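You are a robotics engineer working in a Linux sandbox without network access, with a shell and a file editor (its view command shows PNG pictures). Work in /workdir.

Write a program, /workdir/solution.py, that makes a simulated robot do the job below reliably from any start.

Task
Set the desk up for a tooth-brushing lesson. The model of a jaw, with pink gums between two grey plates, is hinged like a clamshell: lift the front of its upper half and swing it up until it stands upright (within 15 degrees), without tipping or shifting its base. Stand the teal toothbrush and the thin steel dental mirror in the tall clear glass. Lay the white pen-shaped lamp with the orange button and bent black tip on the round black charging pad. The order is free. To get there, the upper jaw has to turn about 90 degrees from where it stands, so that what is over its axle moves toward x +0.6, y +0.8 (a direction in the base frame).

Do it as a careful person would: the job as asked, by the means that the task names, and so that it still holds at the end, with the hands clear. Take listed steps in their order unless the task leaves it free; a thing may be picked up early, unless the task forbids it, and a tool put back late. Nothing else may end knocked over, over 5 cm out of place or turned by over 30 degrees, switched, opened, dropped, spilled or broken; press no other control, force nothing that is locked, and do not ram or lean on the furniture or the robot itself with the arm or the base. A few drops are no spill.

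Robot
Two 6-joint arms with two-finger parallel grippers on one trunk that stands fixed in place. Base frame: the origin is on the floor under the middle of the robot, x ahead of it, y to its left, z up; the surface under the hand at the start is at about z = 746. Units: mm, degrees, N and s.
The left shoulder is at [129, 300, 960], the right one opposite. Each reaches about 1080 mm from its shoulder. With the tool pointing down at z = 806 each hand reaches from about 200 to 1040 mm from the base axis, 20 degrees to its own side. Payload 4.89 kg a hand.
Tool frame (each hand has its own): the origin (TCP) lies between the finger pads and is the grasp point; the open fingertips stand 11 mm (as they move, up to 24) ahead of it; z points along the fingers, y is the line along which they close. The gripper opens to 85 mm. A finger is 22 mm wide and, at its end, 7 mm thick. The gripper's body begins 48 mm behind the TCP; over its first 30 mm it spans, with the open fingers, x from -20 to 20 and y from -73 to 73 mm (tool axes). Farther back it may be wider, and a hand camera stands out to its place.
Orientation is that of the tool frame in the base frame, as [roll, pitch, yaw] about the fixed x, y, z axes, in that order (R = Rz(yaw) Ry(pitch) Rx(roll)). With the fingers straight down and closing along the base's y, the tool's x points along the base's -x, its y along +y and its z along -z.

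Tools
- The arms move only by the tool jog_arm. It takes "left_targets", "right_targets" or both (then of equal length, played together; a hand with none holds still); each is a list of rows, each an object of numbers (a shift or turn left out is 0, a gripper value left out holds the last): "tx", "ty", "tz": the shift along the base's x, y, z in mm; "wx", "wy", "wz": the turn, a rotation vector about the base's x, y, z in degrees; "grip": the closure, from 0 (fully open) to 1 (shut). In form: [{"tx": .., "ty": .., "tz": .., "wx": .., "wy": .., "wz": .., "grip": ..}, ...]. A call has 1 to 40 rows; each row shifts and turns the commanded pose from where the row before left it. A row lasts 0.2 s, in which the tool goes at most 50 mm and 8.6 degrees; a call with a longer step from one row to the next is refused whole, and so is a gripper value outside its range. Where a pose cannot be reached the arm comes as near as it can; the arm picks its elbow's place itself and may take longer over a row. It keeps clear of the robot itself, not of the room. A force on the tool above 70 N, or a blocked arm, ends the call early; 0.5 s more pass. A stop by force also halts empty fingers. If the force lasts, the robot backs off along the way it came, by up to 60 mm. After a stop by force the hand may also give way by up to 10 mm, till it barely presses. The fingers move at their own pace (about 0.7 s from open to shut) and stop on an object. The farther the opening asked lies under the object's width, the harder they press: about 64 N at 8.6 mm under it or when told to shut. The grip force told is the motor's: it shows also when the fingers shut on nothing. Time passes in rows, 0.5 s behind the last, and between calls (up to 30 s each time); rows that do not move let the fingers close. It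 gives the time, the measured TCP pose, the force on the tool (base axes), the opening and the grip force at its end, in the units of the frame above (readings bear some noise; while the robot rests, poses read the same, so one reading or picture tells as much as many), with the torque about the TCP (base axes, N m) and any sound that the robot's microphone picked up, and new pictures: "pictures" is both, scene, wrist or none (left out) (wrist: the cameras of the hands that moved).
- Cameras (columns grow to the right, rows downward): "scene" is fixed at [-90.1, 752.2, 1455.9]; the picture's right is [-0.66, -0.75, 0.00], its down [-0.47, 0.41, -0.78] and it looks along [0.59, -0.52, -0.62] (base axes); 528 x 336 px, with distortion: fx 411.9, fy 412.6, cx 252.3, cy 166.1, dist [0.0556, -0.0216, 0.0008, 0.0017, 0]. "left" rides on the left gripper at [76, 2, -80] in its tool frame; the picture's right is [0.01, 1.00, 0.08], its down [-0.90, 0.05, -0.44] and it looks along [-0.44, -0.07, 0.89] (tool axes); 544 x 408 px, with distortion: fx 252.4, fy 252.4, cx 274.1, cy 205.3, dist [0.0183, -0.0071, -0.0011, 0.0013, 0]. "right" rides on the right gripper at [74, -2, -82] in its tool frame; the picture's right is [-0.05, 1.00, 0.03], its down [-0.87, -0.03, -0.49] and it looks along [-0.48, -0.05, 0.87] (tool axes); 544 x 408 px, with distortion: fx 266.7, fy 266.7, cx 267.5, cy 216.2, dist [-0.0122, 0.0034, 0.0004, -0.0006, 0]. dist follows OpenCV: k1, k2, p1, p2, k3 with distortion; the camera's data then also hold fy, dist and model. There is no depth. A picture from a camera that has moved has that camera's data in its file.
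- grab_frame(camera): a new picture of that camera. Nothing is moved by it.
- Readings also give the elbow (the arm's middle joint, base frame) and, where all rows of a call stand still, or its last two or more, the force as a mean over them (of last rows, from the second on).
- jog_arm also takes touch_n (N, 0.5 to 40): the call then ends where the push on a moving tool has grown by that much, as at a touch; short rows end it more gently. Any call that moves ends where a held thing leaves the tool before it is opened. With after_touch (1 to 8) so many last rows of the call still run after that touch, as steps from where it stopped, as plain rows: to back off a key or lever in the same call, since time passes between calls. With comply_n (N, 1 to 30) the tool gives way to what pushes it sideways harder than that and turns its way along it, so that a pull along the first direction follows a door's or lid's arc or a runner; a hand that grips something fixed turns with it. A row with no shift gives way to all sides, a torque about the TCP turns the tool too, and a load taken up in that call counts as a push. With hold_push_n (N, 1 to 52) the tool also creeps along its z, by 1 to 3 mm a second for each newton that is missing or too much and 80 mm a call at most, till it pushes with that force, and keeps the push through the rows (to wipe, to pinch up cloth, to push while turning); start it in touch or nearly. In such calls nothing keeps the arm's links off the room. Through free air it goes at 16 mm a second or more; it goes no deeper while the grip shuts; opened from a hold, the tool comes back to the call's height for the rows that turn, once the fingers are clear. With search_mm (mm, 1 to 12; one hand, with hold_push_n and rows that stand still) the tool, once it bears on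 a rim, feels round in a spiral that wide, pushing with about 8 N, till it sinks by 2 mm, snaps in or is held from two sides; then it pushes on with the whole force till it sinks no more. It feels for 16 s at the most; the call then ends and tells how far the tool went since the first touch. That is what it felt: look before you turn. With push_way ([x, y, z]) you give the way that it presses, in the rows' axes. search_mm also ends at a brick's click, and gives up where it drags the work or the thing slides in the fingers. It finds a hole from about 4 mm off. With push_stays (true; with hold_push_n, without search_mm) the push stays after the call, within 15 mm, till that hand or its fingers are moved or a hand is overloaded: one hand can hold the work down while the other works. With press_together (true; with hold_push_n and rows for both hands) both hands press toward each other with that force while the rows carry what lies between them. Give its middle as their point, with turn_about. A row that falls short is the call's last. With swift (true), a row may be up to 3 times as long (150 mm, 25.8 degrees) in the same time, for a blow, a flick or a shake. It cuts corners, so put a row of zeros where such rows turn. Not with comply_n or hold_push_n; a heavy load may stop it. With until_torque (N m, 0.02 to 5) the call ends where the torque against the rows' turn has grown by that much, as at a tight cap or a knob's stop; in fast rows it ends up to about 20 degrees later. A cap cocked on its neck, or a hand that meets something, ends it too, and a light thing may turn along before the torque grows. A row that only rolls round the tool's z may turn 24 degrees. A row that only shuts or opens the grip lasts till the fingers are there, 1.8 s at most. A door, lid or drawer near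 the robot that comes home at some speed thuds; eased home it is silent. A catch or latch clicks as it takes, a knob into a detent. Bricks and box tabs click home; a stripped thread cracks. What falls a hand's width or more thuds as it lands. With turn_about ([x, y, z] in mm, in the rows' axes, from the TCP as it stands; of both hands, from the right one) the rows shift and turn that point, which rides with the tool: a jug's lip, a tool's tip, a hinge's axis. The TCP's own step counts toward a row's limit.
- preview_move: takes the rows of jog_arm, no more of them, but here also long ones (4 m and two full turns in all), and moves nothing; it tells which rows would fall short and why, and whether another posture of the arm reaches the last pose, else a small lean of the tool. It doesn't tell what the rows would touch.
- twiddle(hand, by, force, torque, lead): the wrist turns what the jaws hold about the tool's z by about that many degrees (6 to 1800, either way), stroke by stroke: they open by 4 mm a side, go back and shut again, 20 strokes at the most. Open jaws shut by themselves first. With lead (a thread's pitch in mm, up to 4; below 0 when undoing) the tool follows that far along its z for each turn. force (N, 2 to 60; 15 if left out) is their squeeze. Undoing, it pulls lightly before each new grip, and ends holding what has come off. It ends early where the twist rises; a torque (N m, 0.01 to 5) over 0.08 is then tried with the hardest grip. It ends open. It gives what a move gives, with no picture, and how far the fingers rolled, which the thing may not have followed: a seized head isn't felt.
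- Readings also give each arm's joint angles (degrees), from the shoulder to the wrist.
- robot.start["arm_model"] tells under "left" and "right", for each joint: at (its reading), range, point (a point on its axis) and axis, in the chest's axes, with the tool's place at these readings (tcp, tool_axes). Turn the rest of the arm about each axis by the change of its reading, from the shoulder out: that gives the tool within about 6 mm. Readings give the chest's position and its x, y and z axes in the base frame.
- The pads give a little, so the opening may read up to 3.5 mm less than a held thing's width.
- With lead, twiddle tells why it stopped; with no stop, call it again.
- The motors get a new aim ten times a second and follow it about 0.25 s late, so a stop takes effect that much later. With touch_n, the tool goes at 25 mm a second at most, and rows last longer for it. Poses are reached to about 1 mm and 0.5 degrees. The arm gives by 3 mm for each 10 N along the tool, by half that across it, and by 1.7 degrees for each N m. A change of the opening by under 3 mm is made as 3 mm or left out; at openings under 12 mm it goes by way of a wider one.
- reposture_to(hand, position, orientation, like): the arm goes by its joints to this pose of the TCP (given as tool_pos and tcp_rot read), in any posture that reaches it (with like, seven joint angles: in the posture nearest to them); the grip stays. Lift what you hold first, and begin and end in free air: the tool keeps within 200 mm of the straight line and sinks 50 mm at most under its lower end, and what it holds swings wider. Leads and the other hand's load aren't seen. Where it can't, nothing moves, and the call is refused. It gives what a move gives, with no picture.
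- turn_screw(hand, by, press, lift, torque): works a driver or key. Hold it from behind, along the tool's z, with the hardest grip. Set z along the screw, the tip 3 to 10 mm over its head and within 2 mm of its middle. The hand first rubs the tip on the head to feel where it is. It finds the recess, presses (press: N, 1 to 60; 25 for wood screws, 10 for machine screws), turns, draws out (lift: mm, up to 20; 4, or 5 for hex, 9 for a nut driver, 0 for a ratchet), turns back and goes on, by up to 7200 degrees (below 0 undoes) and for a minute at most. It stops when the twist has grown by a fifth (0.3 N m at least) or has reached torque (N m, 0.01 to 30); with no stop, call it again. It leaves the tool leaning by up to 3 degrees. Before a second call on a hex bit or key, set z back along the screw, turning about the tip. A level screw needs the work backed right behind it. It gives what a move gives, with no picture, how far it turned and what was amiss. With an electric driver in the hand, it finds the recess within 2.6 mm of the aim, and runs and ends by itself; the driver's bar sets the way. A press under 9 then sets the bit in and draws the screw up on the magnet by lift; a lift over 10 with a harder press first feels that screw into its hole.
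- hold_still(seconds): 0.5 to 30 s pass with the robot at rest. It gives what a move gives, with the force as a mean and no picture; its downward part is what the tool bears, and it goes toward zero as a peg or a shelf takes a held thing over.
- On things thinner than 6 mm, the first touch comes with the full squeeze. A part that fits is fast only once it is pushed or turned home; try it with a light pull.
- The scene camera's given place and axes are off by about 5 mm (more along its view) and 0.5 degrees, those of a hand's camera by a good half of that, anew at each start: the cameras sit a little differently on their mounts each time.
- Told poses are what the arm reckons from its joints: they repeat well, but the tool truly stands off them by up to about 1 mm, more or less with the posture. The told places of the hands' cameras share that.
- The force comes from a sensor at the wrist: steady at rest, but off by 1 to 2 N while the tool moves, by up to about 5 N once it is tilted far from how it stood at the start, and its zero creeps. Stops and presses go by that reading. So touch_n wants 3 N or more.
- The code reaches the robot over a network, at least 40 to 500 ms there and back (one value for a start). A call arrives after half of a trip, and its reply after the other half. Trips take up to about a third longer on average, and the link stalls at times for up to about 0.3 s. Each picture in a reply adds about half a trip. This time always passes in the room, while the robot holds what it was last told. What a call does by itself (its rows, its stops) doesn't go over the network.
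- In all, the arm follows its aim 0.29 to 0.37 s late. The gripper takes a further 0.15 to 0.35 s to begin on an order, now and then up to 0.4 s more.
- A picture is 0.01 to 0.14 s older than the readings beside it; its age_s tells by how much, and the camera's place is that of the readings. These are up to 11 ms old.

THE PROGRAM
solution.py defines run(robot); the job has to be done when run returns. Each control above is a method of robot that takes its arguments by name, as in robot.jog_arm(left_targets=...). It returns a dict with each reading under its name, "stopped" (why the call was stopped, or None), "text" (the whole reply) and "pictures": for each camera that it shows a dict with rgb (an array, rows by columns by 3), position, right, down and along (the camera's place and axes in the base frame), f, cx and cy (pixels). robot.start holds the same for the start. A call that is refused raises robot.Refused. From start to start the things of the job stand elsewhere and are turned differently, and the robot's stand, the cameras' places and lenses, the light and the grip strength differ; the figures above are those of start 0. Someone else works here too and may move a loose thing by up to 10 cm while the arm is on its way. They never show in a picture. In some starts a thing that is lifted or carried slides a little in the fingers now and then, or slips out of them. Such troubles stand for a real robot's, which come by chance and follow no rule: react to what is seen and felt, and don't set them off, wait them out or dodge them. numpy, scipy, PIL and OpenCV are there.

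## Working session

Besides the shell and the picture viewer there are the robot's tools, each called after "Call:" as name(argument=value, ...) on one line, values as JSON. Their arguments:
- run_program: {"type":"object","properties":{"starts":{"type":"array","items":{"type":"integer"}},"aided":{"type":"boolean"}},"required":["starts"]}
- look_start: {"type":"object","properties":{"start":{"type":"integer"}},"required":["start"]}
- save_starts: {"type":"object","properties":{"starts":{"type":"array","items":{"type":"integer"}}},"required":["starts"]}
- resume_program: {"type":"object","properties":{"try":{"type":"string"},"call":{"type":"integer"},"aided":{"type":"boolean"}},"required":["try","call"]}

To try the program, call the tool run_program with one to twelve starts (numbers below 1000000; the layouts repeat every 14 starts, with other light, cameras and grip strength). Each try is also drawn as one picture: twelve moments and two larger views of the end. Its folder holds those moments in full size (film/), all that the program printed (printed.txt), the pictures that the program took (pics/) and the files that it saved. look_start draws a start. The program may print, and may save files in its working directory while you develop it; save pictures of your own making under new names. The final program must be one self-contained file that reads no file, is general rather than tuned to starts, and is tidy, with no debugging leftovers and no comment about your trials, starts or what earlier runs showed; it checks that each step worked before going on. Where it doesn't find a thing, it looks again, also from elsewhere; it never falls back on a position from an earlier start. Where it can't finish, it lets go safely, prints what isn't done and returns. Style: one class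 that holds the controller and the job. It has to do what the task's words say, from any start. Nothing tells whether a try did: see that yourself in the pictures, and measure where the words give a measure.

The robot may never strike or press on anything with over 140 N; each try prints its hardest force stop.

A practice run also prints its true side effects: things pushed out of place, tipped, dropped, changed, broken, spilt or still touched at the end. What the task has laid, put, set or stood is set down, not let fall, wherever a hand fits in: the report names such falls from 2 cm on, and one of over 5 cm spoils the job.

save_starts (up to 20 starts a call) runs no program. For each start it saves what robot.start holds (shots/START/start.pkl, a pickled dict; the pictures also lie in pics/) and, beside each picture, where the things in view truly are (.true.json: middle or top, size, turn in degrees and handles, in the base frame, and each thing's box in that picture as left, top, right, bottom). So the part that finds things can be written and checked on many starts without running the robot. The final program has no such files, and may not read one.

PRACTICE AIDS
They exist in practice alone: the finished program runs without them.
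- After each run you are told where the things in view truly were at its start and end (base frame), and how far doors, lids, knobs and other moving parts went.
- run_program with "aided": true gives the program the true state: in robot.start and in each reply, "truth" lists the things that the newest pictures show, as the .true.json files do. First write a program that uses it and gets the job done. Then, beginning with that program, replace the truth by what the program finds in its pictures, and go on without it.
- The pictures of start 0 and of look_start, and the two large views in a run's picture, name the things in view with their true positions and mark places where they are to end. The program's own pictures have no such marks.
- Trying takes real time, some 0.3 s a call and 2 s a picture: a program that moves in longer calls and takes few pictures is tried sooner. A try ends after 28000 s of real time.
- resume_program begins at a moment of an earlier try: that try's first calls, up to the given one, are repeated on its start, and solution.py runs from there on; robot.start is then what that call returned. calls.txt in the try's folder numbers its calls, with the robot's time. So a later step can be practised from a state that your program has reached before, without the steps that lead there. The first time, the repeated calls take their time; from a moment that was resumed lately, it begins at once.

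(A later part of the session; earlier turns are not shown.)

```bash
cd /workdir && ls dev && cat dev/build.sh && wc -l dev/p*.py && cat dev/p1_geo.py
```

```text
a.png
b.png
base.py
build.sh
cache
cam.py
ed.py
f.sh
fake.py
fallen_cases.py
fallen_data.py
m1.png
m_left.png
m_right.png
m_scene.png
mont.py
off.py
p1_022.py
p1_geo.py
p2_022.py
p2_vision.py
p3_010.py
p3_022.py
p3_job.py
p3_old.py
rep.sh
room.py
sheet.py
sheet4.py
solution_019.py
solution_022.py
summ.py
t1.py
t10.py
t11.py
t12.py
t13.py
t14.py
t2.py
t20.py
t21.py
t3.py
t30.py
t31.py
t32.py
t33.py
t34.py
t4.py
t5.py
t6.py
t7.py
t8.py
t9.py
t_cal.py
t_cal2.py
t_desk.py
t_find.py
t_show.py
tail_aided.py
tail_drop.py
tail_exp.py
tail_jaw.py
tail_log.py
why.py
#!/bin/sh
cd /workdir; cat dev/p1_geo.py dev/p2_vision.py dev/p3_job.py $1 > solution.py; python -m py_compile solution.py && wc -l solution.py
   267 dev/p1_022.py
   267 dev/p1_geo.py
   403 dev/p2_022.py
   423 dev/p2_vision.py
   723 dev/p3_010.py
   790 dev/p3_022.py
   818 dev/p3_job.py
   416 dev/p3_old.py
  4107 total
"""Sets the desk up for a tooth-brushing lesson.

The things are found by fitting their outlines to the hand cameras' pictures. The lamp is laid on its pad, and the
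jaw is swung open by its upper plate. The mirror and the toothbrush are picked up across the handle, handed over so
that they are held by the head, and lowered into the glass till they stand on its bottom. Each step is checked by
sight and tried anew if it failed. Lengths are in mm and angles in degrees; poses are 4 x 4 matrices.
"""
from itertools import combinations, product
from types import SimpleNamespace as Record

import cv2
import numpy as np
from scipy import fft, ndimage, optimize
from scipy.spatial.transform import Rotation

HANDS = ("left", "right")
OTHER = {"left": "right", "right": "left"}
EX, EY, EZ = np.eye(3)
MOST_ROWS, REST = 40, {"tx": 0.0}

# The arms and grippers.
UPPER_ARM, FOREARM, WRIST_LINK, WRIST_OFFSET, TOOL_LENGTH = 425.0, 392.0, 100.0, 134.0, 242.0
FULL_OPENING, FINGERTIP, FINGER_HALF_WIDTH, FINGER_BACK = 85.0, 24.0, 11.0, 7.0
HANDOVER_OPENING, SIGHT_RANGE = 38.0, 1150.0
TRUNK = (((-90, -560, 0), (150, 560, 800)), ((-90, -40, 0), (-10, 40, 2000)))

# A long thing's frame lies on its axis, with x toward its head or tip and z up as it lies.
# It is picked up at one of its grips (x) with the fingers leaning sideways by one of its leans,
# and taken from the other hand at one of its side grips or by the head. The best come first.
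LONG_THINGS = {
    "lamp": Record(
        ends=(-65, 137), radius=12.0, axis_height=11.0, openings=(42, 34), widths=(19, 32),
        grips=(5, -8, 13, -20, -35, -50, 54), leans=(0, 8, 16, 24), side_grips=(5, 12, -10, -25, -38, -50, 55)),
    "toothbrush": Record(
        ends=(0, 180), radius=6.0, axis_height=5.5, openings=(28, 21), widths=(4, 18),
        grips=(80, 65, 95, 50, 35, 108, 20), leans=(0, 4, 8), side_grips=(80, 65, 95, 50, 105, 38, 26, 15),
        head_depth=24.0, head_rolls=(0, 180), foot_offset=8.0),
    "mirror": Record(
        ends=(0, 150), radius=3.5, axis_height=3.5, openings=(20, 14), widths=(1.5, 12),
        grips=(58, 72, 45, 86, 32, 18), leans=(0, 3), side_grips=(70, 80, 60, 90, 50, 98, 38, 26, 14),
        head_depth=14.0, head_rolls=(90, 270), foot_offset=10.0),
}
LAMP_BALANCE = 18.0

# The jaw's frame lies on its hinge, with y along the hinge and x away from the teeth.
HINGE_HEIGHT, KNOB = 46.0, np.array([-76.0, 0.0, 30.0])
PLATE_FRONT, CLEAR_OF_PLATE = (-80.0, 0.0, 8.0), (-15.0, 0.0, 50.0)
PLATE_WIDTH, PLATE_OPENING, UPRIGHT = 59.0, 73.0, 90.0

# The frames of the glass, the pad and the tray lie on the desk, under their middles.
GLASS_HEIGHT, GLASS_FLOOR, FILLED_HEIGHT = 140.0, 9.5, 190.0
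GLASS_FOOT_RADIUS, GLASS_RIM_RADIUS = 26.0, 30.0
PAD_RADIUS, PAD_HEIGHT = 83.0, 11.5
TRAY_HALF, TRAY_FLOOR, TRAY_HEIGHT = np.array([59.5, 99.5]), 4.0, 14.0

# The desk's frame lies on its top under the pad's middle, with x toward the wall.
DESK_FRONT, USUAL_DESK_HEIGHT = -155.0, 750.0
WORK_AREA = ((-230, -130), (330, 860))
KEEP_OUT = {
    "desk": ((DESK_FRONT, -460, -300), (450, 850, 0)),
    "wall": ((440, -2000, -800), (900, 3000, 2000)),
    "side wall": ((-700, -900, -800), (900, -490, 2000)),
    "shelf": ((210, -500, 620), (450, 850, 1000)),
    "shelf brackets": ((290, -500, 450), (450, 850, 620)),
    "bath": ((-145, -370, 0), (145, -175, 215)),
    "desk lamp": ((50, -400, 0), (450, -160, 560)),
    "wax pot": ((232, 190, 0), (360, 295, 90)),
    "mixer": ((170, 355, 0), (390, 535, 130)),
    "steriliser": ((175, 565, 0), (390, 795, 115)),
    "counter": ((-190, 885, -800), (450, 3000, 165)),
    "microwave": ((-20, 900, 0), (450, 3000, 2000)),
    "chair": ((-1500, 100, -800), (-680, 1500, 180)),
}


# ---------------------------------------------------------------- poses

def unit(v):
    return v / np.maximum(np.linalg.norm(v, axis=-1, keepdims=True), 1e-9)


def both_signs(*values):
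    return sorted({sign * value for value in values for sign in (1, -1)}, key=abs)


def shift(x=0.0, y=0.0, z=0.0):
    pose = np.eye(4)
    pose[:3, 3] = x, y, z
    return pose


def turn(axis, degrees):
    pose = np.eye(4)
    pose[:3, :3] = cv2.Rodrigues(np.radians(degrees) * np.asarray(axis, float))[0]
    return pose


def frame(origin, z, x):
    """The pose at origin whose z axis is z and whose x axis is as near to x as can be."""
    z = unit(z)
    x = unit(x - z * (x @ z))
    pose = shift(*origin)
    pose[:3, :3] = np.column_stack([x, np.cross(z, x), z])
    return pose


def flat_pose(x, y, z, yaw):
    return shift(x, y, z) @ turn(EZ, yaw)


def yaw_of(pose):
    return np.degrees(np.arctan2(pose[1, 0], pose[0, 0]))


def inverse(pose):
    return np.linalg.inv(pose)


def carry(poses, points):
    """Points (n, 3) given in one or many frames, told in the frame outside."""
    return np.asarray(points, float) @ np.swapaxes(poses[..., :3, :3], -1, -2) + poses[..., None, :3, 3]


def steps_of(path):
    """The shifts and turns (rotation vectors, degrees) from each pose of a path to the next."""
    turns = path[1:, :3, :3] @ np.swapaxes(path[:-1, :3, :3], 1, 2)
    return np.diff(path[:, :3, 3], axis=0), Rotation.from_matrix(turns).as_rotvec(degrees=True)


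def rows_of(path):
    return [dict(zip(("tx", "ty", "tz", "wx", "wy", "wz"), map(float, step))) for step in np.hstack(steps_of(path))]


def gap_between(start, goal):
    """How far two poses are apart, in mm and in degrees."""
    return [np.linalg.norm(step) for step in steps_of(np.array([start, goal]))]


def straight(start, goal, mm=25.0, degrees=5.0):
    """The shortest path between two poses, in steps no longer than those given."""
    (move,), (spin,) = steps_of(np.array([start, goal]))
    count = int(np.ceil(max(np.linalg.norm(move) / mm, np.linalg.norm(spin) / degrees, 1)))
    share = np.linspace(0, 1, count + 1)[:, None]
    path = np.tile(start, (count + 1, 1, 1))
    path[:, :3, :3] = Rotation.from_rotvec(share * spin, degrees=True).as_matrix() @ start[:3, :3]
    path[:, :3, 3] += share * move
    return path


# ---------------------------------------------------------------- arms and obstacles

def posture(arm, poses):
    """Where the arm's joints lie for these tool poses, and whether it reaches them with ease."""
    pointing = poses[:, :3, 2]
    centre = poses[:, :3, 3] - TOOL_LENGTH * pointing
    away = centre - arm.base
    span = np.hypot(away[:, 0], away[:, 1])
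    heading = np.arctan2(away[:, 1], away[:, 0]) \
        - np.arcsin(np.clip(arm.side * WRIST_OFFSET / span, -1, 1))
    ahead = np.column_stack([np.cos(heading), np.sin(heading), 0 * heading])
    across = np.cross(EZ, ahead)
    link = unit(np.cross(pointing, across))
    wrist = centre - WRIST_LINK * link
    out, up = np.sum((wrist - arm.base) * ahead, axis=1), wrist[:, 2] - arm.base[2]
    stretch = np.hypot(out, up)
    cosine = (UPPER_ARM ** 2 + stretch ** 2 - FOREARM ** 2) / (2 * UPPER_ARM * stretch)
    rise = (np.arctan2(up, out) + np.arccos(np.clip(cosine, -1, 1)))[:, None]
    elbow = arm.base + UPPER_ARM * (np.cos(rise) * ahead + np.sin(rise) * EZ)
    roll = np.degrees(np.arctan2(np.sum(link * poses[:, :3, 1], axis=1), -np.sum(link * poses[:, :3, 0], axis=1)))
    reached = (stretch < UPPER_ARM + FOREARM - 7) & (out > 170) & (np.abs(roll) < 168) \
        & (np.abs(np.sum(pointing * across, axis=1)) < 0.93)
    return Record(centre=centre, wrist=wrist, elbow=elbow, link=link, roll=roll, inward=arm.side * across,
                  reached=reached)


def sweep(arm, start, goal, mm, degrees):
    """A straight path on which the wrist rolls the way round that its joint allows."""
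    ends = np.array([start, goal])
    rolls = posture(arm, ends).roll
    count = 1
    while True:
        share = np.linspace(0, 1, count + 1)
        path = start + share[:, None, None] * (goal - start)
        pointing = path[:, :3, 2] = unit(path[:, :3, 2])
        link = posture(arm, path).link
        roll = np.radians(rolls[0] + share * (rolls[1] - rolls[0]))[:, None]
        path[:, :3, 0] = np.cross(link, pointing) * np.sin(roll) - link * np.cos(roll)
        path[:, :3, 1] = np.cross(pointing, path[:, :3, 0])
        moves, spins = (np.linalg.norm(step, axis=1).max() for step in steps_of(path))
        excess = max(moves / mm, spins / degrees, abs(rolls[1] - rolls[0]) / count / 90)
        if excess <= 1 or count > 200:
            return path
        count = int(np.ceil(count * excess))


def gripper_balls(opening):
    """Balls (x, y, z, radius) that cover the gripper and its camera, in the tool frame."""
    half = opening / 2
    tip = FINGERTIP - 13 * (opening / FULL_OPENING) ** 3
    finger = [(x, half + 3.5, tip - back, 4) for x in (-8, 0, 8) for back in (4, 10)]
    finger += [(x, half + 7, tip - back, 8) for x in (-5, 5) for back in (22, 33)]
    finger += [(0, half + 16, tip - 50, 18), (0, half / 2 + 36, -45, 19), (0, half / 6 + 52, -65, 18)]
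    body = [(0, 0, -60, 28), (0, 0, -95, 43), (0, 0, -135, 42), (0, 0, -175, 43), (0, 0, -215, 46),
            (0, 0, -262, 52), (88, 0, -98, 24), (58, 0, -108, 16), (-42, 0, -104, 27)]
    return np.array(finger + [(x, -y, z, r) for x, y, z, r in finger] + body, float)


def rod_balls(name, pose):
    """Balls that cover a long thing at the given pose."""
    thing = LONG_THINGS[name]
    along = np.linspace(thing.ends[0] + thing.radius, thing.ends[1] - thing.radius, 14)
    return np.column_stack([carry(pose, np.outer(along, EX)), np.full(len(along), thing.radius)])


def arm_balls(arm, poses, tool_balls):
    """The middles (poses, n, 3) and radii (n) of balls that cover the arm with its tool."""
    joints = posture(arm, poses)
    forearm_end = joints.wrist - WRIST_OFFSET * joints.inward
    upper_middle, upper_end = (p + 138 * joints.inward for p in ((arm.base + joints.elbow) / 2, joints.elbow))
    links = [(joints.centre, joints.wrist - 20 * joints.link, 4, 52),
             (joints.wrist, forearm_end - 15 * joints.inward, 4, 54),
             (forearm_end, joints.elbow, 8, 56),
             (joints.elbow, upper_end + 20 * joints.inward, 3, 75),
             (upper_end, upper_middle, 4, 64)]
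    middles = [carry(poses, tool_balls[:, :3])] + [np.linspace(a, b, n, axis=1) for a, b, n, _ in links]
    radii = [tool_balls[:, 3]] + [np.full(n, radius) for _, _, n, radius in links]
    return np.concatenate(middles, axis=1), np.concatenate(radii)


def least_gaps(one, other):
    """For each pose, the least distance between two sets of balls (middles, radii)."""
    spans = np.linalg.norm(one[0][:, :, None] - other[0][:, None], axis=-1)
    return (spans - one[1][:, None] - other[1]).min(axis=(1, 2))


def block(pose, low, high, rounding=0.0):
    """An obstacle: a box in the given frame, widened all round in x and y by rounding."""
    low, high = np.array(low, float), np.array(high, float)
    return Record(to_local=inverse(pose @ shift(*(low + high) / 2)), half=(high - low) / 2, rounding=rounding)


def blocks_of(name, pose, jaw_angle, in_glass):
    """The obstacles that a thing makes. in_glass tells the side to which each rod in the glass leans."""
    if name == "glass":
        return [block(pose, (0, 0, 0), (0, 0, GLASS_HEIGHT), GLASS_RIM_RADIUS)] + [
            block(shift(*12 * side) @ pose, (0, 0, GLASS_HEIGHT), (0, 0, GLASS_FLOOR + LONG_THINGS[rod].ends[1]), 34)
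            for rod, side in in_glass.items()]
    if name == "jaw":
        upper = pose @ turn(EY, jaw_angle)
        return [block(pose, (-93, -43, -HINGE_HEIGHT), (9, 43, -36)), block(pose, (-86, -37, -36), (9, 37, 4)),
                block(upper, (-86, -37, -22), (-28, 37, 4)), block(upper, (-93, -30, 4), (9, 30, 11)),
                block(upper @ shift(*KNOB), (0, 0, -20), (0, 0, 4), 10.5)]
    if name == "pad":
        return [block(pose, (0, 0, 0), (0, 0, PAD_HEIGHT), PAD_RADIUS + 2)]
    if name == "tray":
        walls = (((-1, -1), (-1, 1)), ((1, -1), (1, 1)), ((-1, -1), (1, -1)), ((-1, 1), (1, 1)))
        return [block(pose, (*TRAY_HALF * low, 0), (*TRAY_HALF * high, TRAY_HEIGHT), 0.7) for low, high in walls]
    thing = LONG_THINGS[name]
    return [block(pose, (thing.ends[0] + 4, 0, -thing.radius), (thing.ends[1] - 4, 0, thing.radius + 3), thing.radius)]


def distance_to(obstacle, points):
    outside = np.abs(carry(obstacle.to_local, points)) - obstacle.half
    sideways = np.hypot(np.maximum(outside[..., 0], 0), np.maximum(outside[..., 1], 0))
    return np.hypot(np.maximum(sideways - obstacle.rounding, 0), np.maximum(outside[..., 2], 0))
```

```bash
cd /workdir && cat dev/p2_vision.py
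```

```text
# ---------------------------------------------------------------- outlines
# An outline is rows of: point (3), tangent (3), bulge, kind (2), side. Seen from above, the thing
# lies left of the tangent. A bulge moves the point sideways as seen, onto the silhouette of a round
# body. Some edges show only on the side near the camera (side 1) or only on the far side (-1).

# Kinds of edge: the tint is higher or lower inside than outside, there is any edge, or there is none.
HIGHER, LOWER, ANY, NONE = (0.3, 0.7), (0.3, -0.7), (1.0, 0.0), (-1.0, 0.0)


def line(start, end, count, kind, bulge=0.0, side=0):
    start, end = np.array(start, float), np.array(end, float)
    return np.column_stack([np.linspace(start, end, count), np.tile(unit(end - start), (count, 1)),
                            np.broadcast_to(bulge, count), np.tile((*kind, side), (count, 1))])


def tube(start, end, radii, count, kind):
    radii = np.linspace(*np.broadcast_to(radii, 2), count)
    return np.vstack([line(start, end, count, kind, radii), line(end, start, count, kind, radii[::-1])])


def ring(middle, radii, count, kind, bulge=0.0, side=0, degrees=(0, 360)):
    angle = np.radians(np.linspace(*degrees, 2 * count + 1)[1::2])
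    outward = np.column_stack([np.cos(angle), np.sin(angle), 0 * angle])
    return np.column_stack([middle + radii * outward, unit(radii * np.cross(EZ, outward)),
                            np.tile((bulge, *kind, side), (count, 1))])


def plate(x_range, half_width, z, spacing, kind, bulge=0.0, side=0):
    corners = np.array([(x, y * half_width, z) for x, y in zip(np.repeat(x_range, 2), (1, -1, -1, 1))])
    return np.vstack([line(corner + 3 * unit(run), corner + run - 3 * unit(run),
                           int(np.linalg.norm(run) / spacing), kind, bulge, side)
                      for corner, run in zip(corners, np.roll(corners, -1, axis=0) - corners)])


def butt(x, half_width, count, kind, bulge):
    """The end of a long thing: its rear end, or with a half width below 0 its front end."""
    return line((x, half_width, 0), (x, -half_width, 0), count, kind, bulge)


def appearance(level, tint, enough, *parts):
    """How a thing looks: the height of its main outline in its own frame, the weights of log red,
    green and blue that set it off, the agreement at which it counts as seen, and its outline."""
    outline = np.vstack(parts)
    middle = (outline[:, :3].min(axis=0) + outline[:, :3].max(axis=0)) / 2
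    return Record(level=level, tint=tint, enough=enough, outline=outline, middle=middle)


ROUND_THINGS = ("glass", "pad")
UPPER_RIM = ((0, 26, 8), (-89, 26, 8), (-89, -26, 8), (0, -26, 8))
LOWER_JAW = (plate((-90.6, 7), 40.7, -39.6, 6, HIGHER, 2, side=1),
             ring((-31.5, 0, -32), (52, 35, 0), 36, LOWER, side=1, degrees=(95, 265)))
BRUSH_HANDLE = (tube((5, 0, 0), (115, 0, 0), 6, 22, HIGHER), butt(2, 3, 7, HIGHER, 2),
                tube((124, 0, -3), (150, 0, -3), 2.7, 9, HIGHER), tube((-14, 0, 0), (-4, 0, 0), 6, 3, NONE))
LAMP_BUTTON, LAMP_TIP = ring((35, 0, 12.4), 6.7, 12, LOWER), tube((70, 0, 0), (112, 0, 0), 3.8, 9, LOWER)
LOOKS = {
    "desk": appearance(0, (0, 0.5, 0), 0.5, line((DESK_FRONT, 800, 0), (DESK_FRONT, -400, 0), 120, HIGHER)),
    "pad": appearance(PAD_HEIGHT, (-1.2, 0, 0.7), 0.5, ring(10 * EZ, PAD_RADIUS, 90, HIGHER)),
    "tray": appearance(13, (0, 0, 0), 0.45, plate((-59, 59), 99, 13, 6, ANY)),
    "jaw": appearance(
        8.6, (-0.8, 0, 1), 0.45,
        plate((-90.8, 6.6), 27.5, 8.6, 5, HIGHER, 1.8), ring(KNOB, 8.5, 30, ANY, 2), *LOWER_JAW),
    "upper jaw": appearance(
        8.6, (-0.8, 0, 1), 0.15, tube(KNOB - 2 * EZ, KNOB + 2 * EZ, 10.3, 3, ANY),
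        *(tube(start, end, 3.5, 16, HIGHER) for start, end in zip(UPPER_RIM, UPPER_RIM[1:]))),
    "lower jaw": appearance(-39.6, (-0.8, 0, 1), 0.5, *LOWER_JAW),
    "glass": appearance(
        GLASS_HEIGHT, (-1.6, 0, 1.6), 0.36,
        tube((0, 0, 6), (0, 0, 134), (GLASS_FOOT_RADIUS, GLASS_RIM_RADIUS), 16, HIGHER),
        ring(GLASS_HEIGHT * EZ, GLASS_RIM_RADIUS, 60, HIGHER, side=-1),
        ring(EZ, GLASS_FOOT_RADIUS, 24, HIGHER, side=1)),
    "lamp": appearance(
        0, (-0.2, 0, 0.7), 0.5,
        tube((-57, 0, 1), (57, 0, 1), 12.3, 20, HIGHER), butt(-60, 6, 6, HIGHER, 5), butt(60, -6, 6, HIGHER, 5),
        LAMP_BUTTON, LAMP_TIP),
    "held lamp": appearance(
        0, (-0.2, 0, 0.7), 0.3,
        tube((-57, 0, 0), (57, 0, 0), 11.8, 20, ANY), butt(-60, 6, 6, ANY, 5), butt(60, -6, 6, ANY, 5), LAMP_TIP,
        *(line((x, 0, -6), (x, 0, 6), 6, ANY) for x in (-65, 65))),
    "lamp's top": appearance(0, (-0.2, 0, 0.7), 0.5, LAMP_BUTTON, tube((123, -4, 0), (132, -14, 0), 3.9, 4, LOWER)),
    "toothbrush": appearance(0, (-0.6, 0.6, 0), 0.45, *BRUSH_HANDLE, plate((157, 178), 4.8, 9, 3.5, ANY)),
    "held toothbrush": appearance(
        0, (-0.6, 0.6, 0), 0.3, *BRUSH_HANDLE, line((0, 0, -3), (0, 0, 3), 7, ANY),
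        line((179, 0, -4), (179, 0, 8), 6, ANY), butt(179, -4, 5, ANY, 0)),
    "mirror": appearance(
        0, (0, 0.3, 0.3), 0.42,
        tube((2, 0, 0), (106, 0, 0), 3.3, 22, HIGHER), butt(1, 2, 5, HIGHER, 1),
        tube((110, 0, 0), (127, 0, 0), 1.5, 4, HIGHER), ring((140, 0, -1), 10.2, 28, ANY),
        *(tube((x, 0, 0), (x + 12, 0, 0), 3.3, 3, NONE) for x in (-17, 134, 155))),
    "loose mirror": appearance(
        0, (-1.6, 1.1, 0.8), 0.3,
        tube((2, 0, 0), (106, 0, 0), 3.3, 22, HIGHER), butt(1, 2, 5, ANY, 1),
        tube((110, 0, 0), (127, 0, 0), 1.5, 6, ANY), ring((140, 0, -1), 10.2, 44, ANY),
        *(tube((2, 0, 0), (124, 0, 0), aside, 8, NONE) for aside in (9, 13)),
        *(tube((x, 0, 0), (x + 12, 0, 0), 3.3, 2, NONE) for x in (-17, 155))),
    "held mirror": appearance(
        0, (0, 0, 0), 0.2,
        tube((2, 0, 0), (106, 0, 0), 3.4, 22, ANY), butt(0, 2, 5, ANY, 0), line((0, 0, -2), (0, 0, 2), 5, ANY),
        tube((110, 0, 0), (127, 0, 0), 1.5, 6, ANY), ring((140, 0, -1), 10.3, 20, ANY),
        tube((-16, 0, 0), (-4, 0, 0), 3.4, 4, NONE)),
    "standing mirror": appearance(
        0, (0, 0, 0), 0.3,
        tube((80, 0, 0), (106, 0, 0), 3.3, 7, ANY), tube((110, 0, 0), (127, 0, 0), 1.5, 6, ANY),
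        ring((140, 0, 0), 9, 30, ANY, 1.5)),
    "standing toothbrush": appearance(
        0, (-0.6, 0.6, 0), 0.4,
        tube((60, 0, 0), (115, 0, 0), 6, 10, HIGHER), tube((124, 0, -3), (150, 0, -3), 2.7, 12, HIGHER)),
}


# ---------------------------------------------------------------- pictures

def camera_pose(picture):
    pose = shift(*picture["position"])
    pose[:3, :3] = np.column_stack([picture["right"], picture["down"], picture["along"]])
    return pose


def make_view(camera, picture, correction, robot_balls):
    """A picture made ready for use: undistorted, in log colours, with the robot masked out."""
    lens = np.array([[picture["f"], 0, picture["cx"]], [0, picture.get("fy", picture["f"]), picture["cy"]],
                     [0, 0, 1]])
    rgb = np.asarray(picture["rgb"], np.float32)
    maps = cv2.initUndistortRectifyMap(lens, np.array(picture.get("dist", np.zeros(5)), float), None, lens,
                                       rgb.shape[1::-1], cv2.CV_32FC1)
    rgb = cv2.remap(rgb, *maps, cv2.INTER_CUBIC, borderMode=cv2.BORDER_REPLICATE)
    told = camera_pose(picture)
    view = Record(camera=camera, lens=lens, told=told, pose=told @ correction, fields={},
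                  colour=np.log(np.maximum(rgb, 0) + 10), clear=np.zeros(rgb.shape[:2], np.float32))
    view.clear[3:-3, 3:-3] = 1
    rim = ring(np.zeros(3), 1, 12, ANY)[:, :3]
    for *middle, radius in robot_balls:
        disc = carry(frame(middle, middle - view.pose[:3, 3], view.pose[:3, 0]), radius * rim)
        pixels = project(view, disc)
        if pixels.min() > -3000 and np.linalg.norm(middle - view.pose[:3, 3]) > radius + 20:
            cv2.fillConvexPoly(view.clear, pixels.astype(np.int32), 0)
    return view


def project(view, points):
    local = (points - view.pose[:3, 3]) @ (view.pose[:3, :3] @ view.lens.T)
    return np.where(local[..., 2:] > 15, local[..., :2] / np.maximum(local[..., 2:], 15), -1e4)


def on_level(pose, lens, pixels, height):
    """Where the rays through these pixels meet a level plane."""
    rays = np.column_stack([pixels, np.ones(len(pixels))]) @ inverse(lens).T @ pose[:3, :3].T
    return pose[:3, 3] + rays * (height - pose[2, 3]) / rays[:, 2:]


def sample(image, pixels):
    return cv2.remap(image, pixels.astype(np.float32), None, cv2.INTER_LINEAR)


def edge_field(colour, tint):
    """Per pixel: the edge's direction, doubled, and the tint's slope, each at most 1 long."""
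    smooth = cv2.GaussianBlur(colour, (0, 0), 0.7)
    dx, dy = cv2.Sobel(smooth, -1, 1, 0, scale=1 / 8), cv2.Sobel(smooth, -1, 0, 1, scale=1 / 8)
    xx, yy, xy = (dx * dx).mean(axis=2), (dy * dy).mean(axis=2), (dx * dy).mean(axis=2)
    edge = np.dstack([xx - yy, 2 * xy]) / (xx + yy + 0.04 ** 2)[..., None]
    slope = np.dstack([dx @ np.float32(tint), dy @ np.float32(tint)])
    return np.dstack([edge, slope / np.sqrt(np.sum(slope ** 2, axis=2, keepdims=True) + 0.04 ** 2)])


def edge_weights(inward, outline):
    """What an edge field is multiplied with to tell how well it agrees with an outline."""
    x, y, plain, signed = inward[..., 0], inward[..., 1], outline[:, 7], outline[:, 8]
    return np.stack([plain * (x * x - y * y), plain * 2 * x * y, signed * x, signed * y], axis=-1)


def agreement(views, name, poses, blur=0.0):
    """For each pose, how well the pictures show the thing's outline there: 0 not at all, 1 well enough."""
    if len(poses) > 1500:
        return np.concatenate([agreement(views, name, half, blur) for half in np.array_split(poses, 2)])
    look = LOOKS[name]
    bulge, side = look.outline[:, 6], look.outline[:, 9]
    points = carry(poses, look.outline[:, :3])
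    tangents = look.outline[:, 3:6] @ np.swapaxes(poses[:, :3, :3], 1, 2)
    total = most = 0
    for view in views:
        if (look.tint, blur) not in view.fields:
            field = edge_field(view.colour, look.tint) * view.clear[..., None]
            view.fields[look.tint, blur] = cv2.GaussianBlur(field, (0, 0), blur) if blur else field
        sight = points - view.pose[:3, 3]
        across = np.cross(sight, tangents)
        span = np.linalg.norm(across, axis=2)
        edge = points + across * (bulge / np.sqrt(np.maximum(span ** 2 - bulge ** 2, 1)))[..., None]
        share = span / np.linalg.norm(sight, axis=2) * (side * across[..., 2] <= 0)
        pixels = project(view, edge)
        inward = unit(project(view, edge + tangents) - pixels)[..., ::-1] * (1, -1)
        found = sample(view.fields[look.tint, blur], pixels) * edge_weights(inward, look.outline)
        total = total + np.sum(share * found.sum(axis=2), axis=1)
        most = most + np.sum(share * (0.4 + 0.6 * sample(view.clear, pixels)), axis=1)
    return total / (most + 1) / look.enough


def displaced(pose, changes, pivot):
    """The pose after each of the changes (shift, rotation vector in degrees) in the pivot's frame."""
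    moves = np.tile(np.eye(4), (len(changes), 1, 1))
    moves[:, :3, :3] = Rotation.from_rotvec(changes[:, 3:], degrees=True).as_matrix()
    moves[:, :3, 3] = changes[:, :3]
    return pivot @ moves @ inverse(pivot) @ pose


def fit(views, name, pose, reach, step, pivot=None):
    """The pose within reach (x, y, z and three turns, in the pivot's frame) that suits the pictures best."""
    if pivot is None:
        pivot = pose @ shift(*LOOKS[name].middle)
    reach = np.array(reach, float)
    step = np.where(reach > 0, step, 0.0)
    grid = np.array(list(product(*[np.arange(-(r // s), r // s + 1) * s if r else [0.0]
                                   for r, s in zip(reach, step)])))
    nudges = np.array(list(product(*[(0, -s, s) if s else [0.0] for s in step])))

    def scores(changes, blur):
        too_far = np.any(np.abs(changes) > reach + step, axis=1)
        return agreement(views, name, displaced(pose, changes, pivot), blur) - 10 * too_far

    coarse, results = scores(grid, 1.5), []
    for _ in range(3):
        change = grid[np.argmax(coarse)]
        coarse[np.all(np.abs(grid - change) <= 1.5 * step, axis=1)] = -1
        for size in (0.6, 0.6, 0.4, 0.4, 0.25, 0.15, 0.1):
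            fine = scores(change + size * nudges, 0.0)
            change = change + size * nudges[np.argmax(fine)]
        results.append((fine.max(), change))
    score, change = max(results, key=lambda result: result[0])
    return Record(pose=displaced(pose, change[None], pivot)[0], score=score)


def level_grid(origin, low, high, pitch):
    """Points (rows along y, columns along x) that cover a rectangle of a frame's xy plane."""
    x, y = np.meshgrid(np.arange(low[0], high[0], pitch), np.arange(low[1], high[1], pitch))
    return np.dstack([x, y, 0 * x]) @ origin[:3, :3].T + origin[:3, 3]


def peaks_of(scores, width, count):
    """The (row, column) of the highest local maxima."""
    peaks = np.argwhere(scores == ndimage.maximum_filter(scores, width))
    return peaks[np.argsort(-scores[tuple(peaks.T)])[:count]]


def search_upright(views, name, origin, low, high, count):
    """The likeliest poses of a tall round thing that stands in a rectangle of the origin's xy plane."""
    grid = level_grid(origin, low, high, 5.0)
    poses = np.tile(np.eye(4), grid.shape[:2] + (1, 1))
    poses[..., :3, 3] = grid
    scores = agreement(views, name, poses.reshape(-1, 4, 4), 1.5).reshape(grid.shape[:2])
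    return poses[tuple(peaks_of(scores, 5, count).T)]


def search_flat(views, name, origin, low, high, pitch, yaws, count):
    """The likeliest poses of a flat thing whose frame lies in a rectangle of the origin's xy plane."""
    look = LOOKS[name]
    grid = level_grid(origin @ shift(z=look.level), low, high, pitch)
    field = seen = 0
    for view in views:
        pixels = project(view, grid)
        clear = cv2.erode(sample(view.clear, pixels), np.ones((5, 5)))[..., None]
        field, seen = field + clear * edge_field(sample(view.colour, pixels), look.tint), seen + clear
    field = cv2.GaussianBlur(field / (seen + 0.5), (0, 0), 0.8)
    middle = look.middle * (1, 1, 0)
    inward = np.cross(EZ, look.outline[:, 3:6])
    points = look.outline[:, :3] - middle - look.outline[:, 6:7] * inward
    border = int(np.abs(points[:, :2]).max() / pitch)
    size = [fft.next_fast_len(length + border, True) for length in field.shape[:2]]
    spectrum = fft.rfft2(np.moveaxis(field, 2, 0), size)
    best, best_yaw = np.full((2,) + field.shape[:2], -np.inf)
    for yaw in yaws:
        spin = turn(EZ, yaw)
        x, y = np.rint(carry(spin, points)[:, :2] / pitch).astype(int).T
        kernel = np.zeros(size + [4], np.float32)
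        np.add.at(kernel, (-y, -x), edge_weights(carry(spin, inward), look.outline))
        match = fft.irfft2(np.sum(spectrum * fft.rfft2(np.moveaxis(kernel, 2, 0)), axis=0), size)
        match = match[:best.shape[0], :best.shape[1]]
        best_yaw[match > best] = yaw
        best = np.maximum(best, match)
    return np.array([flat_pose(*grid[row, column] - look.level * EZ, yaw_of(origin) + best_yaw[row, column])
                     @ shift(*-middle) for row, column in peaks_of(best, int(14 / pitch), count)])


def settle(views, name, pose):
    """The best fit for a resting thing that is within a few mm of the given pose."""
    return fit(views, name, pose, (6, 4, 3, 0, 0, 0 if name in ROUND_THINGS else 3), (2, 2, 3, 0, 0, 1))


def settle_aslant(views, name, pose):
    """The best fit for the axis of a long thing that may have fallen across something."""
    return fit(views, name, pose, (0, 4, 6, 0, 12, 2), (0, 2, 3, 0, 3, 1))


def loose_look(name):
    """How a long thing looks from near by, whatever it lies on."""
    return "loose mirror" if name == "mirror" else name


def find(views, name, origin, low, high, vacant):
    """The fits, best first, for a thing that rests in a vacant place of a rectangle of the origin's xy plane.
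    A long thing that is not plainly seen to lie flat is also looked for higher up and aslant."""
    def likeliest(look, poses, blur):
        return poses[np.argsort(-agreement(views, look, poses, blur) * vacant(name, poses))]

    def search(look, level, fitter):
        if name == "glass":
            guesses = search_upright(views, look, level, low, high, 4)
        else:
            guesses = search_flat(views, look, level, low, high, 2.0, [0] if name == "pad" else range(0, 360, 2), 40)
        fits = [fitter(views, look, pose) for pose in likeliest(look, guesses, 1.5)[:4]]
        if name in ROUND_THINGS:
            return fits
        half_turn = flat_pose(2 * LOOKS[look].middle[0], 0, 0, 180)
        slides = np.array([way @ shift(along) for way in (np.eye(4), half_turn) for along in range(-100, 101, 2)])
        return [settle(views, look, likeliest(look, first.pose @ slides, 0.0)[0]) for first in fits]

    found = search(name, origin, settle)
    if name in LONG_THINGS and max(result.score for result in found) < 1.1:
        for rise in (0, 9):
            found += search(loose_look(name), origin @ shift(z=rise), settle_aslant)
    found.sort(key=lambda result: -result.score)
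    return [result for place, result in enumerate(found)
            if all(gap_between(result.pose, better.pose)[0] > 30 for better in found[:place])]


def lamp_roll(views, pose):
    """By how many degrees the lamp has rolled from lying with its button up."""
    return max((0, 90, 180, 270),
               key=lambda roll: fit(views, "lamp's top", pose @ turn(EX, roll), (2, 2, 2, 0, 0, 0), 1.0).score)


def find_capsules(views, desk):
    """The middles of the small purple things that lie about on the desk."""
    grid = level_grid(desk @ shift(z=7), *WORK_AREA, 3.0)
    purple = seen = 0
    for view in views:
        pixels = project(view, grid)
        red, green, blue = np.moveaxis(sample(view.colour, pixels), 2, 0)
        clear = sample(view.clear, pixels)
        purple, seen = purple + clear * (blue > green + 0.05) * (red > green + 0.1), seen + clear
    labels, count = ndimage.label(ndimage.binary_opening(purple > 0.4 * seen + 0.1))
    return [grid[labels == label].mean(axis=0) for label in range(1, count + 1)]


def wood_grain(view, grid):
    """The view's fine texture on a grid of the desk's top, and where it shows bare wood."""
    pixels = project(view, grid)
    colour, clear = sample(view.colour, pixels), sample(view.clear, pixels) > 0.99
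    soft = cv2.GaussianBlur(colour, (0, 0), 1.5)
    hue = soft[..., :2] - soft[..., 1:]
    usual = np.median(hue[clear], axis=0) if clear.any() else 0
    grey = colour.mean(axis=2)
    grain = cv2.GaussianBlur(grey, (0, 0), 0.8) - cv2.GaussianBlur(grey, (0, 0), 3.5)
    return np.clip(grain, -0.06, 0.06), clear & (np.linalg.norm(hue - usual, axis=2) < 0.13)


def grain_matches(first, second, slack):
    """Patches of wood seen in two views: where each lies in both, and how firmly in each direction."""
    (one, one_bare), (two, two_bare) = first, second
    half = 16
    bare = cv2.blur((one_bare & two_bare).astype(np.float32), (2 * half + 6,) * 2) > 0.97
    edge = half + slack
    for row, column in product(range(edge, one.shape[0] - edge, 20), range(edge, one.shape[1] - edge, 20)):
        if not bare[row, column]:
            continue
        match = cv2.matchTemplate(two[row - edge:row + edge + 1, column - edge:column + edge + 1],
                                  one[row - half:row + half + 1, column - half:column + half + 1],
                                  cv2.TM_CCOEFF_NORMED)
        y, x = np.unravel_index(np.argmax(match), match.shape)
        if match[y, x] < 0.6 or not (0 < x < 2 * slack and 0 < y < 2 * slack):
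            continue
        near = match[y - 1:y + 2, x - 1:x + 2].astype(float)
        twist = (near[0, 2] + near[2, 0] - near[0, 0] - near[2, 2]) / 4
        curve = np.array([[near[1] @ (-1, 2, -1), twist], [twist, near[:, 1] @ (-1, 2, -1)]])
        if np.linalg.eigvalsh(curve)[0] > 0.004:
            offset = np.linalg.solve(curve, [near[1] @ (-0.5, 0, 0.5), near[:, 1] @ (-0.5, 0, 0.5)])
            yield (column, row), offset + (column + x - slack, row + y - slack), np.linalg.cholesky(curve)


def calibrate(views, desk):
    """Finds the desk's height and how the hand cameras truly sit, by making the grain of all views agree."""
    def corrections(values):
        return dict(zip(HANDS, displaced(np.eye(4), values[1:].reshape(2, 6), np.eye(4))))

    def misfit(values):
        fixes, errors = corrections(values), []
        for pair, pixels, firmness in pairs:
            one, two = (on_level(view.told @ fixes[view.camera], view.lens, seen, desk[2, 3] + values[0])
                        for view, seen in zip(pair, pixels))
            errors.append(np.einsum("ni,nij->nj", (one - two) @ desk[:3, :2], firmness).ravel())
        return np.concatenate(errors + [0.3 * values / ([20] + 2 * [3, 3, 4, 0.3, 0.3, 0.3])])

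    values, low, pitch = np.zeros(13), np.array([DESK_FRONT - 15, -170]), 1.25
    for slack, tolerance in ((14, 0.5), (4, 0.15)):
        top = shift(z=values[0]) @ desk
        grid = level_grid(top, low, (330, 840), pitch)
        grains, pairs = [wood_grain(view, grid) for view in views], []
        for i, k in combinations(range(len(views)), 2):
            matches = list(grain_matches(grains[i], grains[k], slack))
            if matches:
                *cells, firmness = map(np.array, zip(*matches))
                pixels = [project(view, carry(top, np.pad(low + pitch * cell, ((0, 0), (0, 1)))))
                          for view, cell in zip((views[i], views[k]), cells)]
                pairs.append(((views[i], views[k]), pixels, firmness))
        for loss in ("soft_l1", "cauchy"):
            values = optimize.least_squares(misfit, values, loss=loss, f_scale=tolerance).x
        for view in views:
            view.pose = view.told @ corrections(values)[view.camera]
    return Record(desk=shift(z=values[0]) @ desk, corrections=corrections(values),
                  support=np.sum(np.abs(misfit(values)) < 0.3) // 2)


def desk_frame(views, pad):
    """The desk's frame, from the middle of the charging pad and the desk's front edge."""
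    facing = flat_pose(*pad, np.degrees(np.arctan2(pad[1], pad[0])))
    edge = fit(views, "desk", facing, (8, 0, 0, 0, 0, 65), (4, 0, 0, 0, 0, 1), pivot=facing)
    return flat_pose(*pad, yaw_of(edge.pose))


def find_pad(views, height):
    """The best fit for the charging pad in any one view, on a top of about the given height."""
    return max((fit([view], "pad", guess, (6, 6, 12, 0, 0, 0), (3, 3, 6, 0, 0, 0)) for view in views
                for guess in search_flat([view], "pad", shift(z=height), (150, -1100), (1250, 1100), 3.0, [0], 2)),
               key=lambda found: found.score)
```

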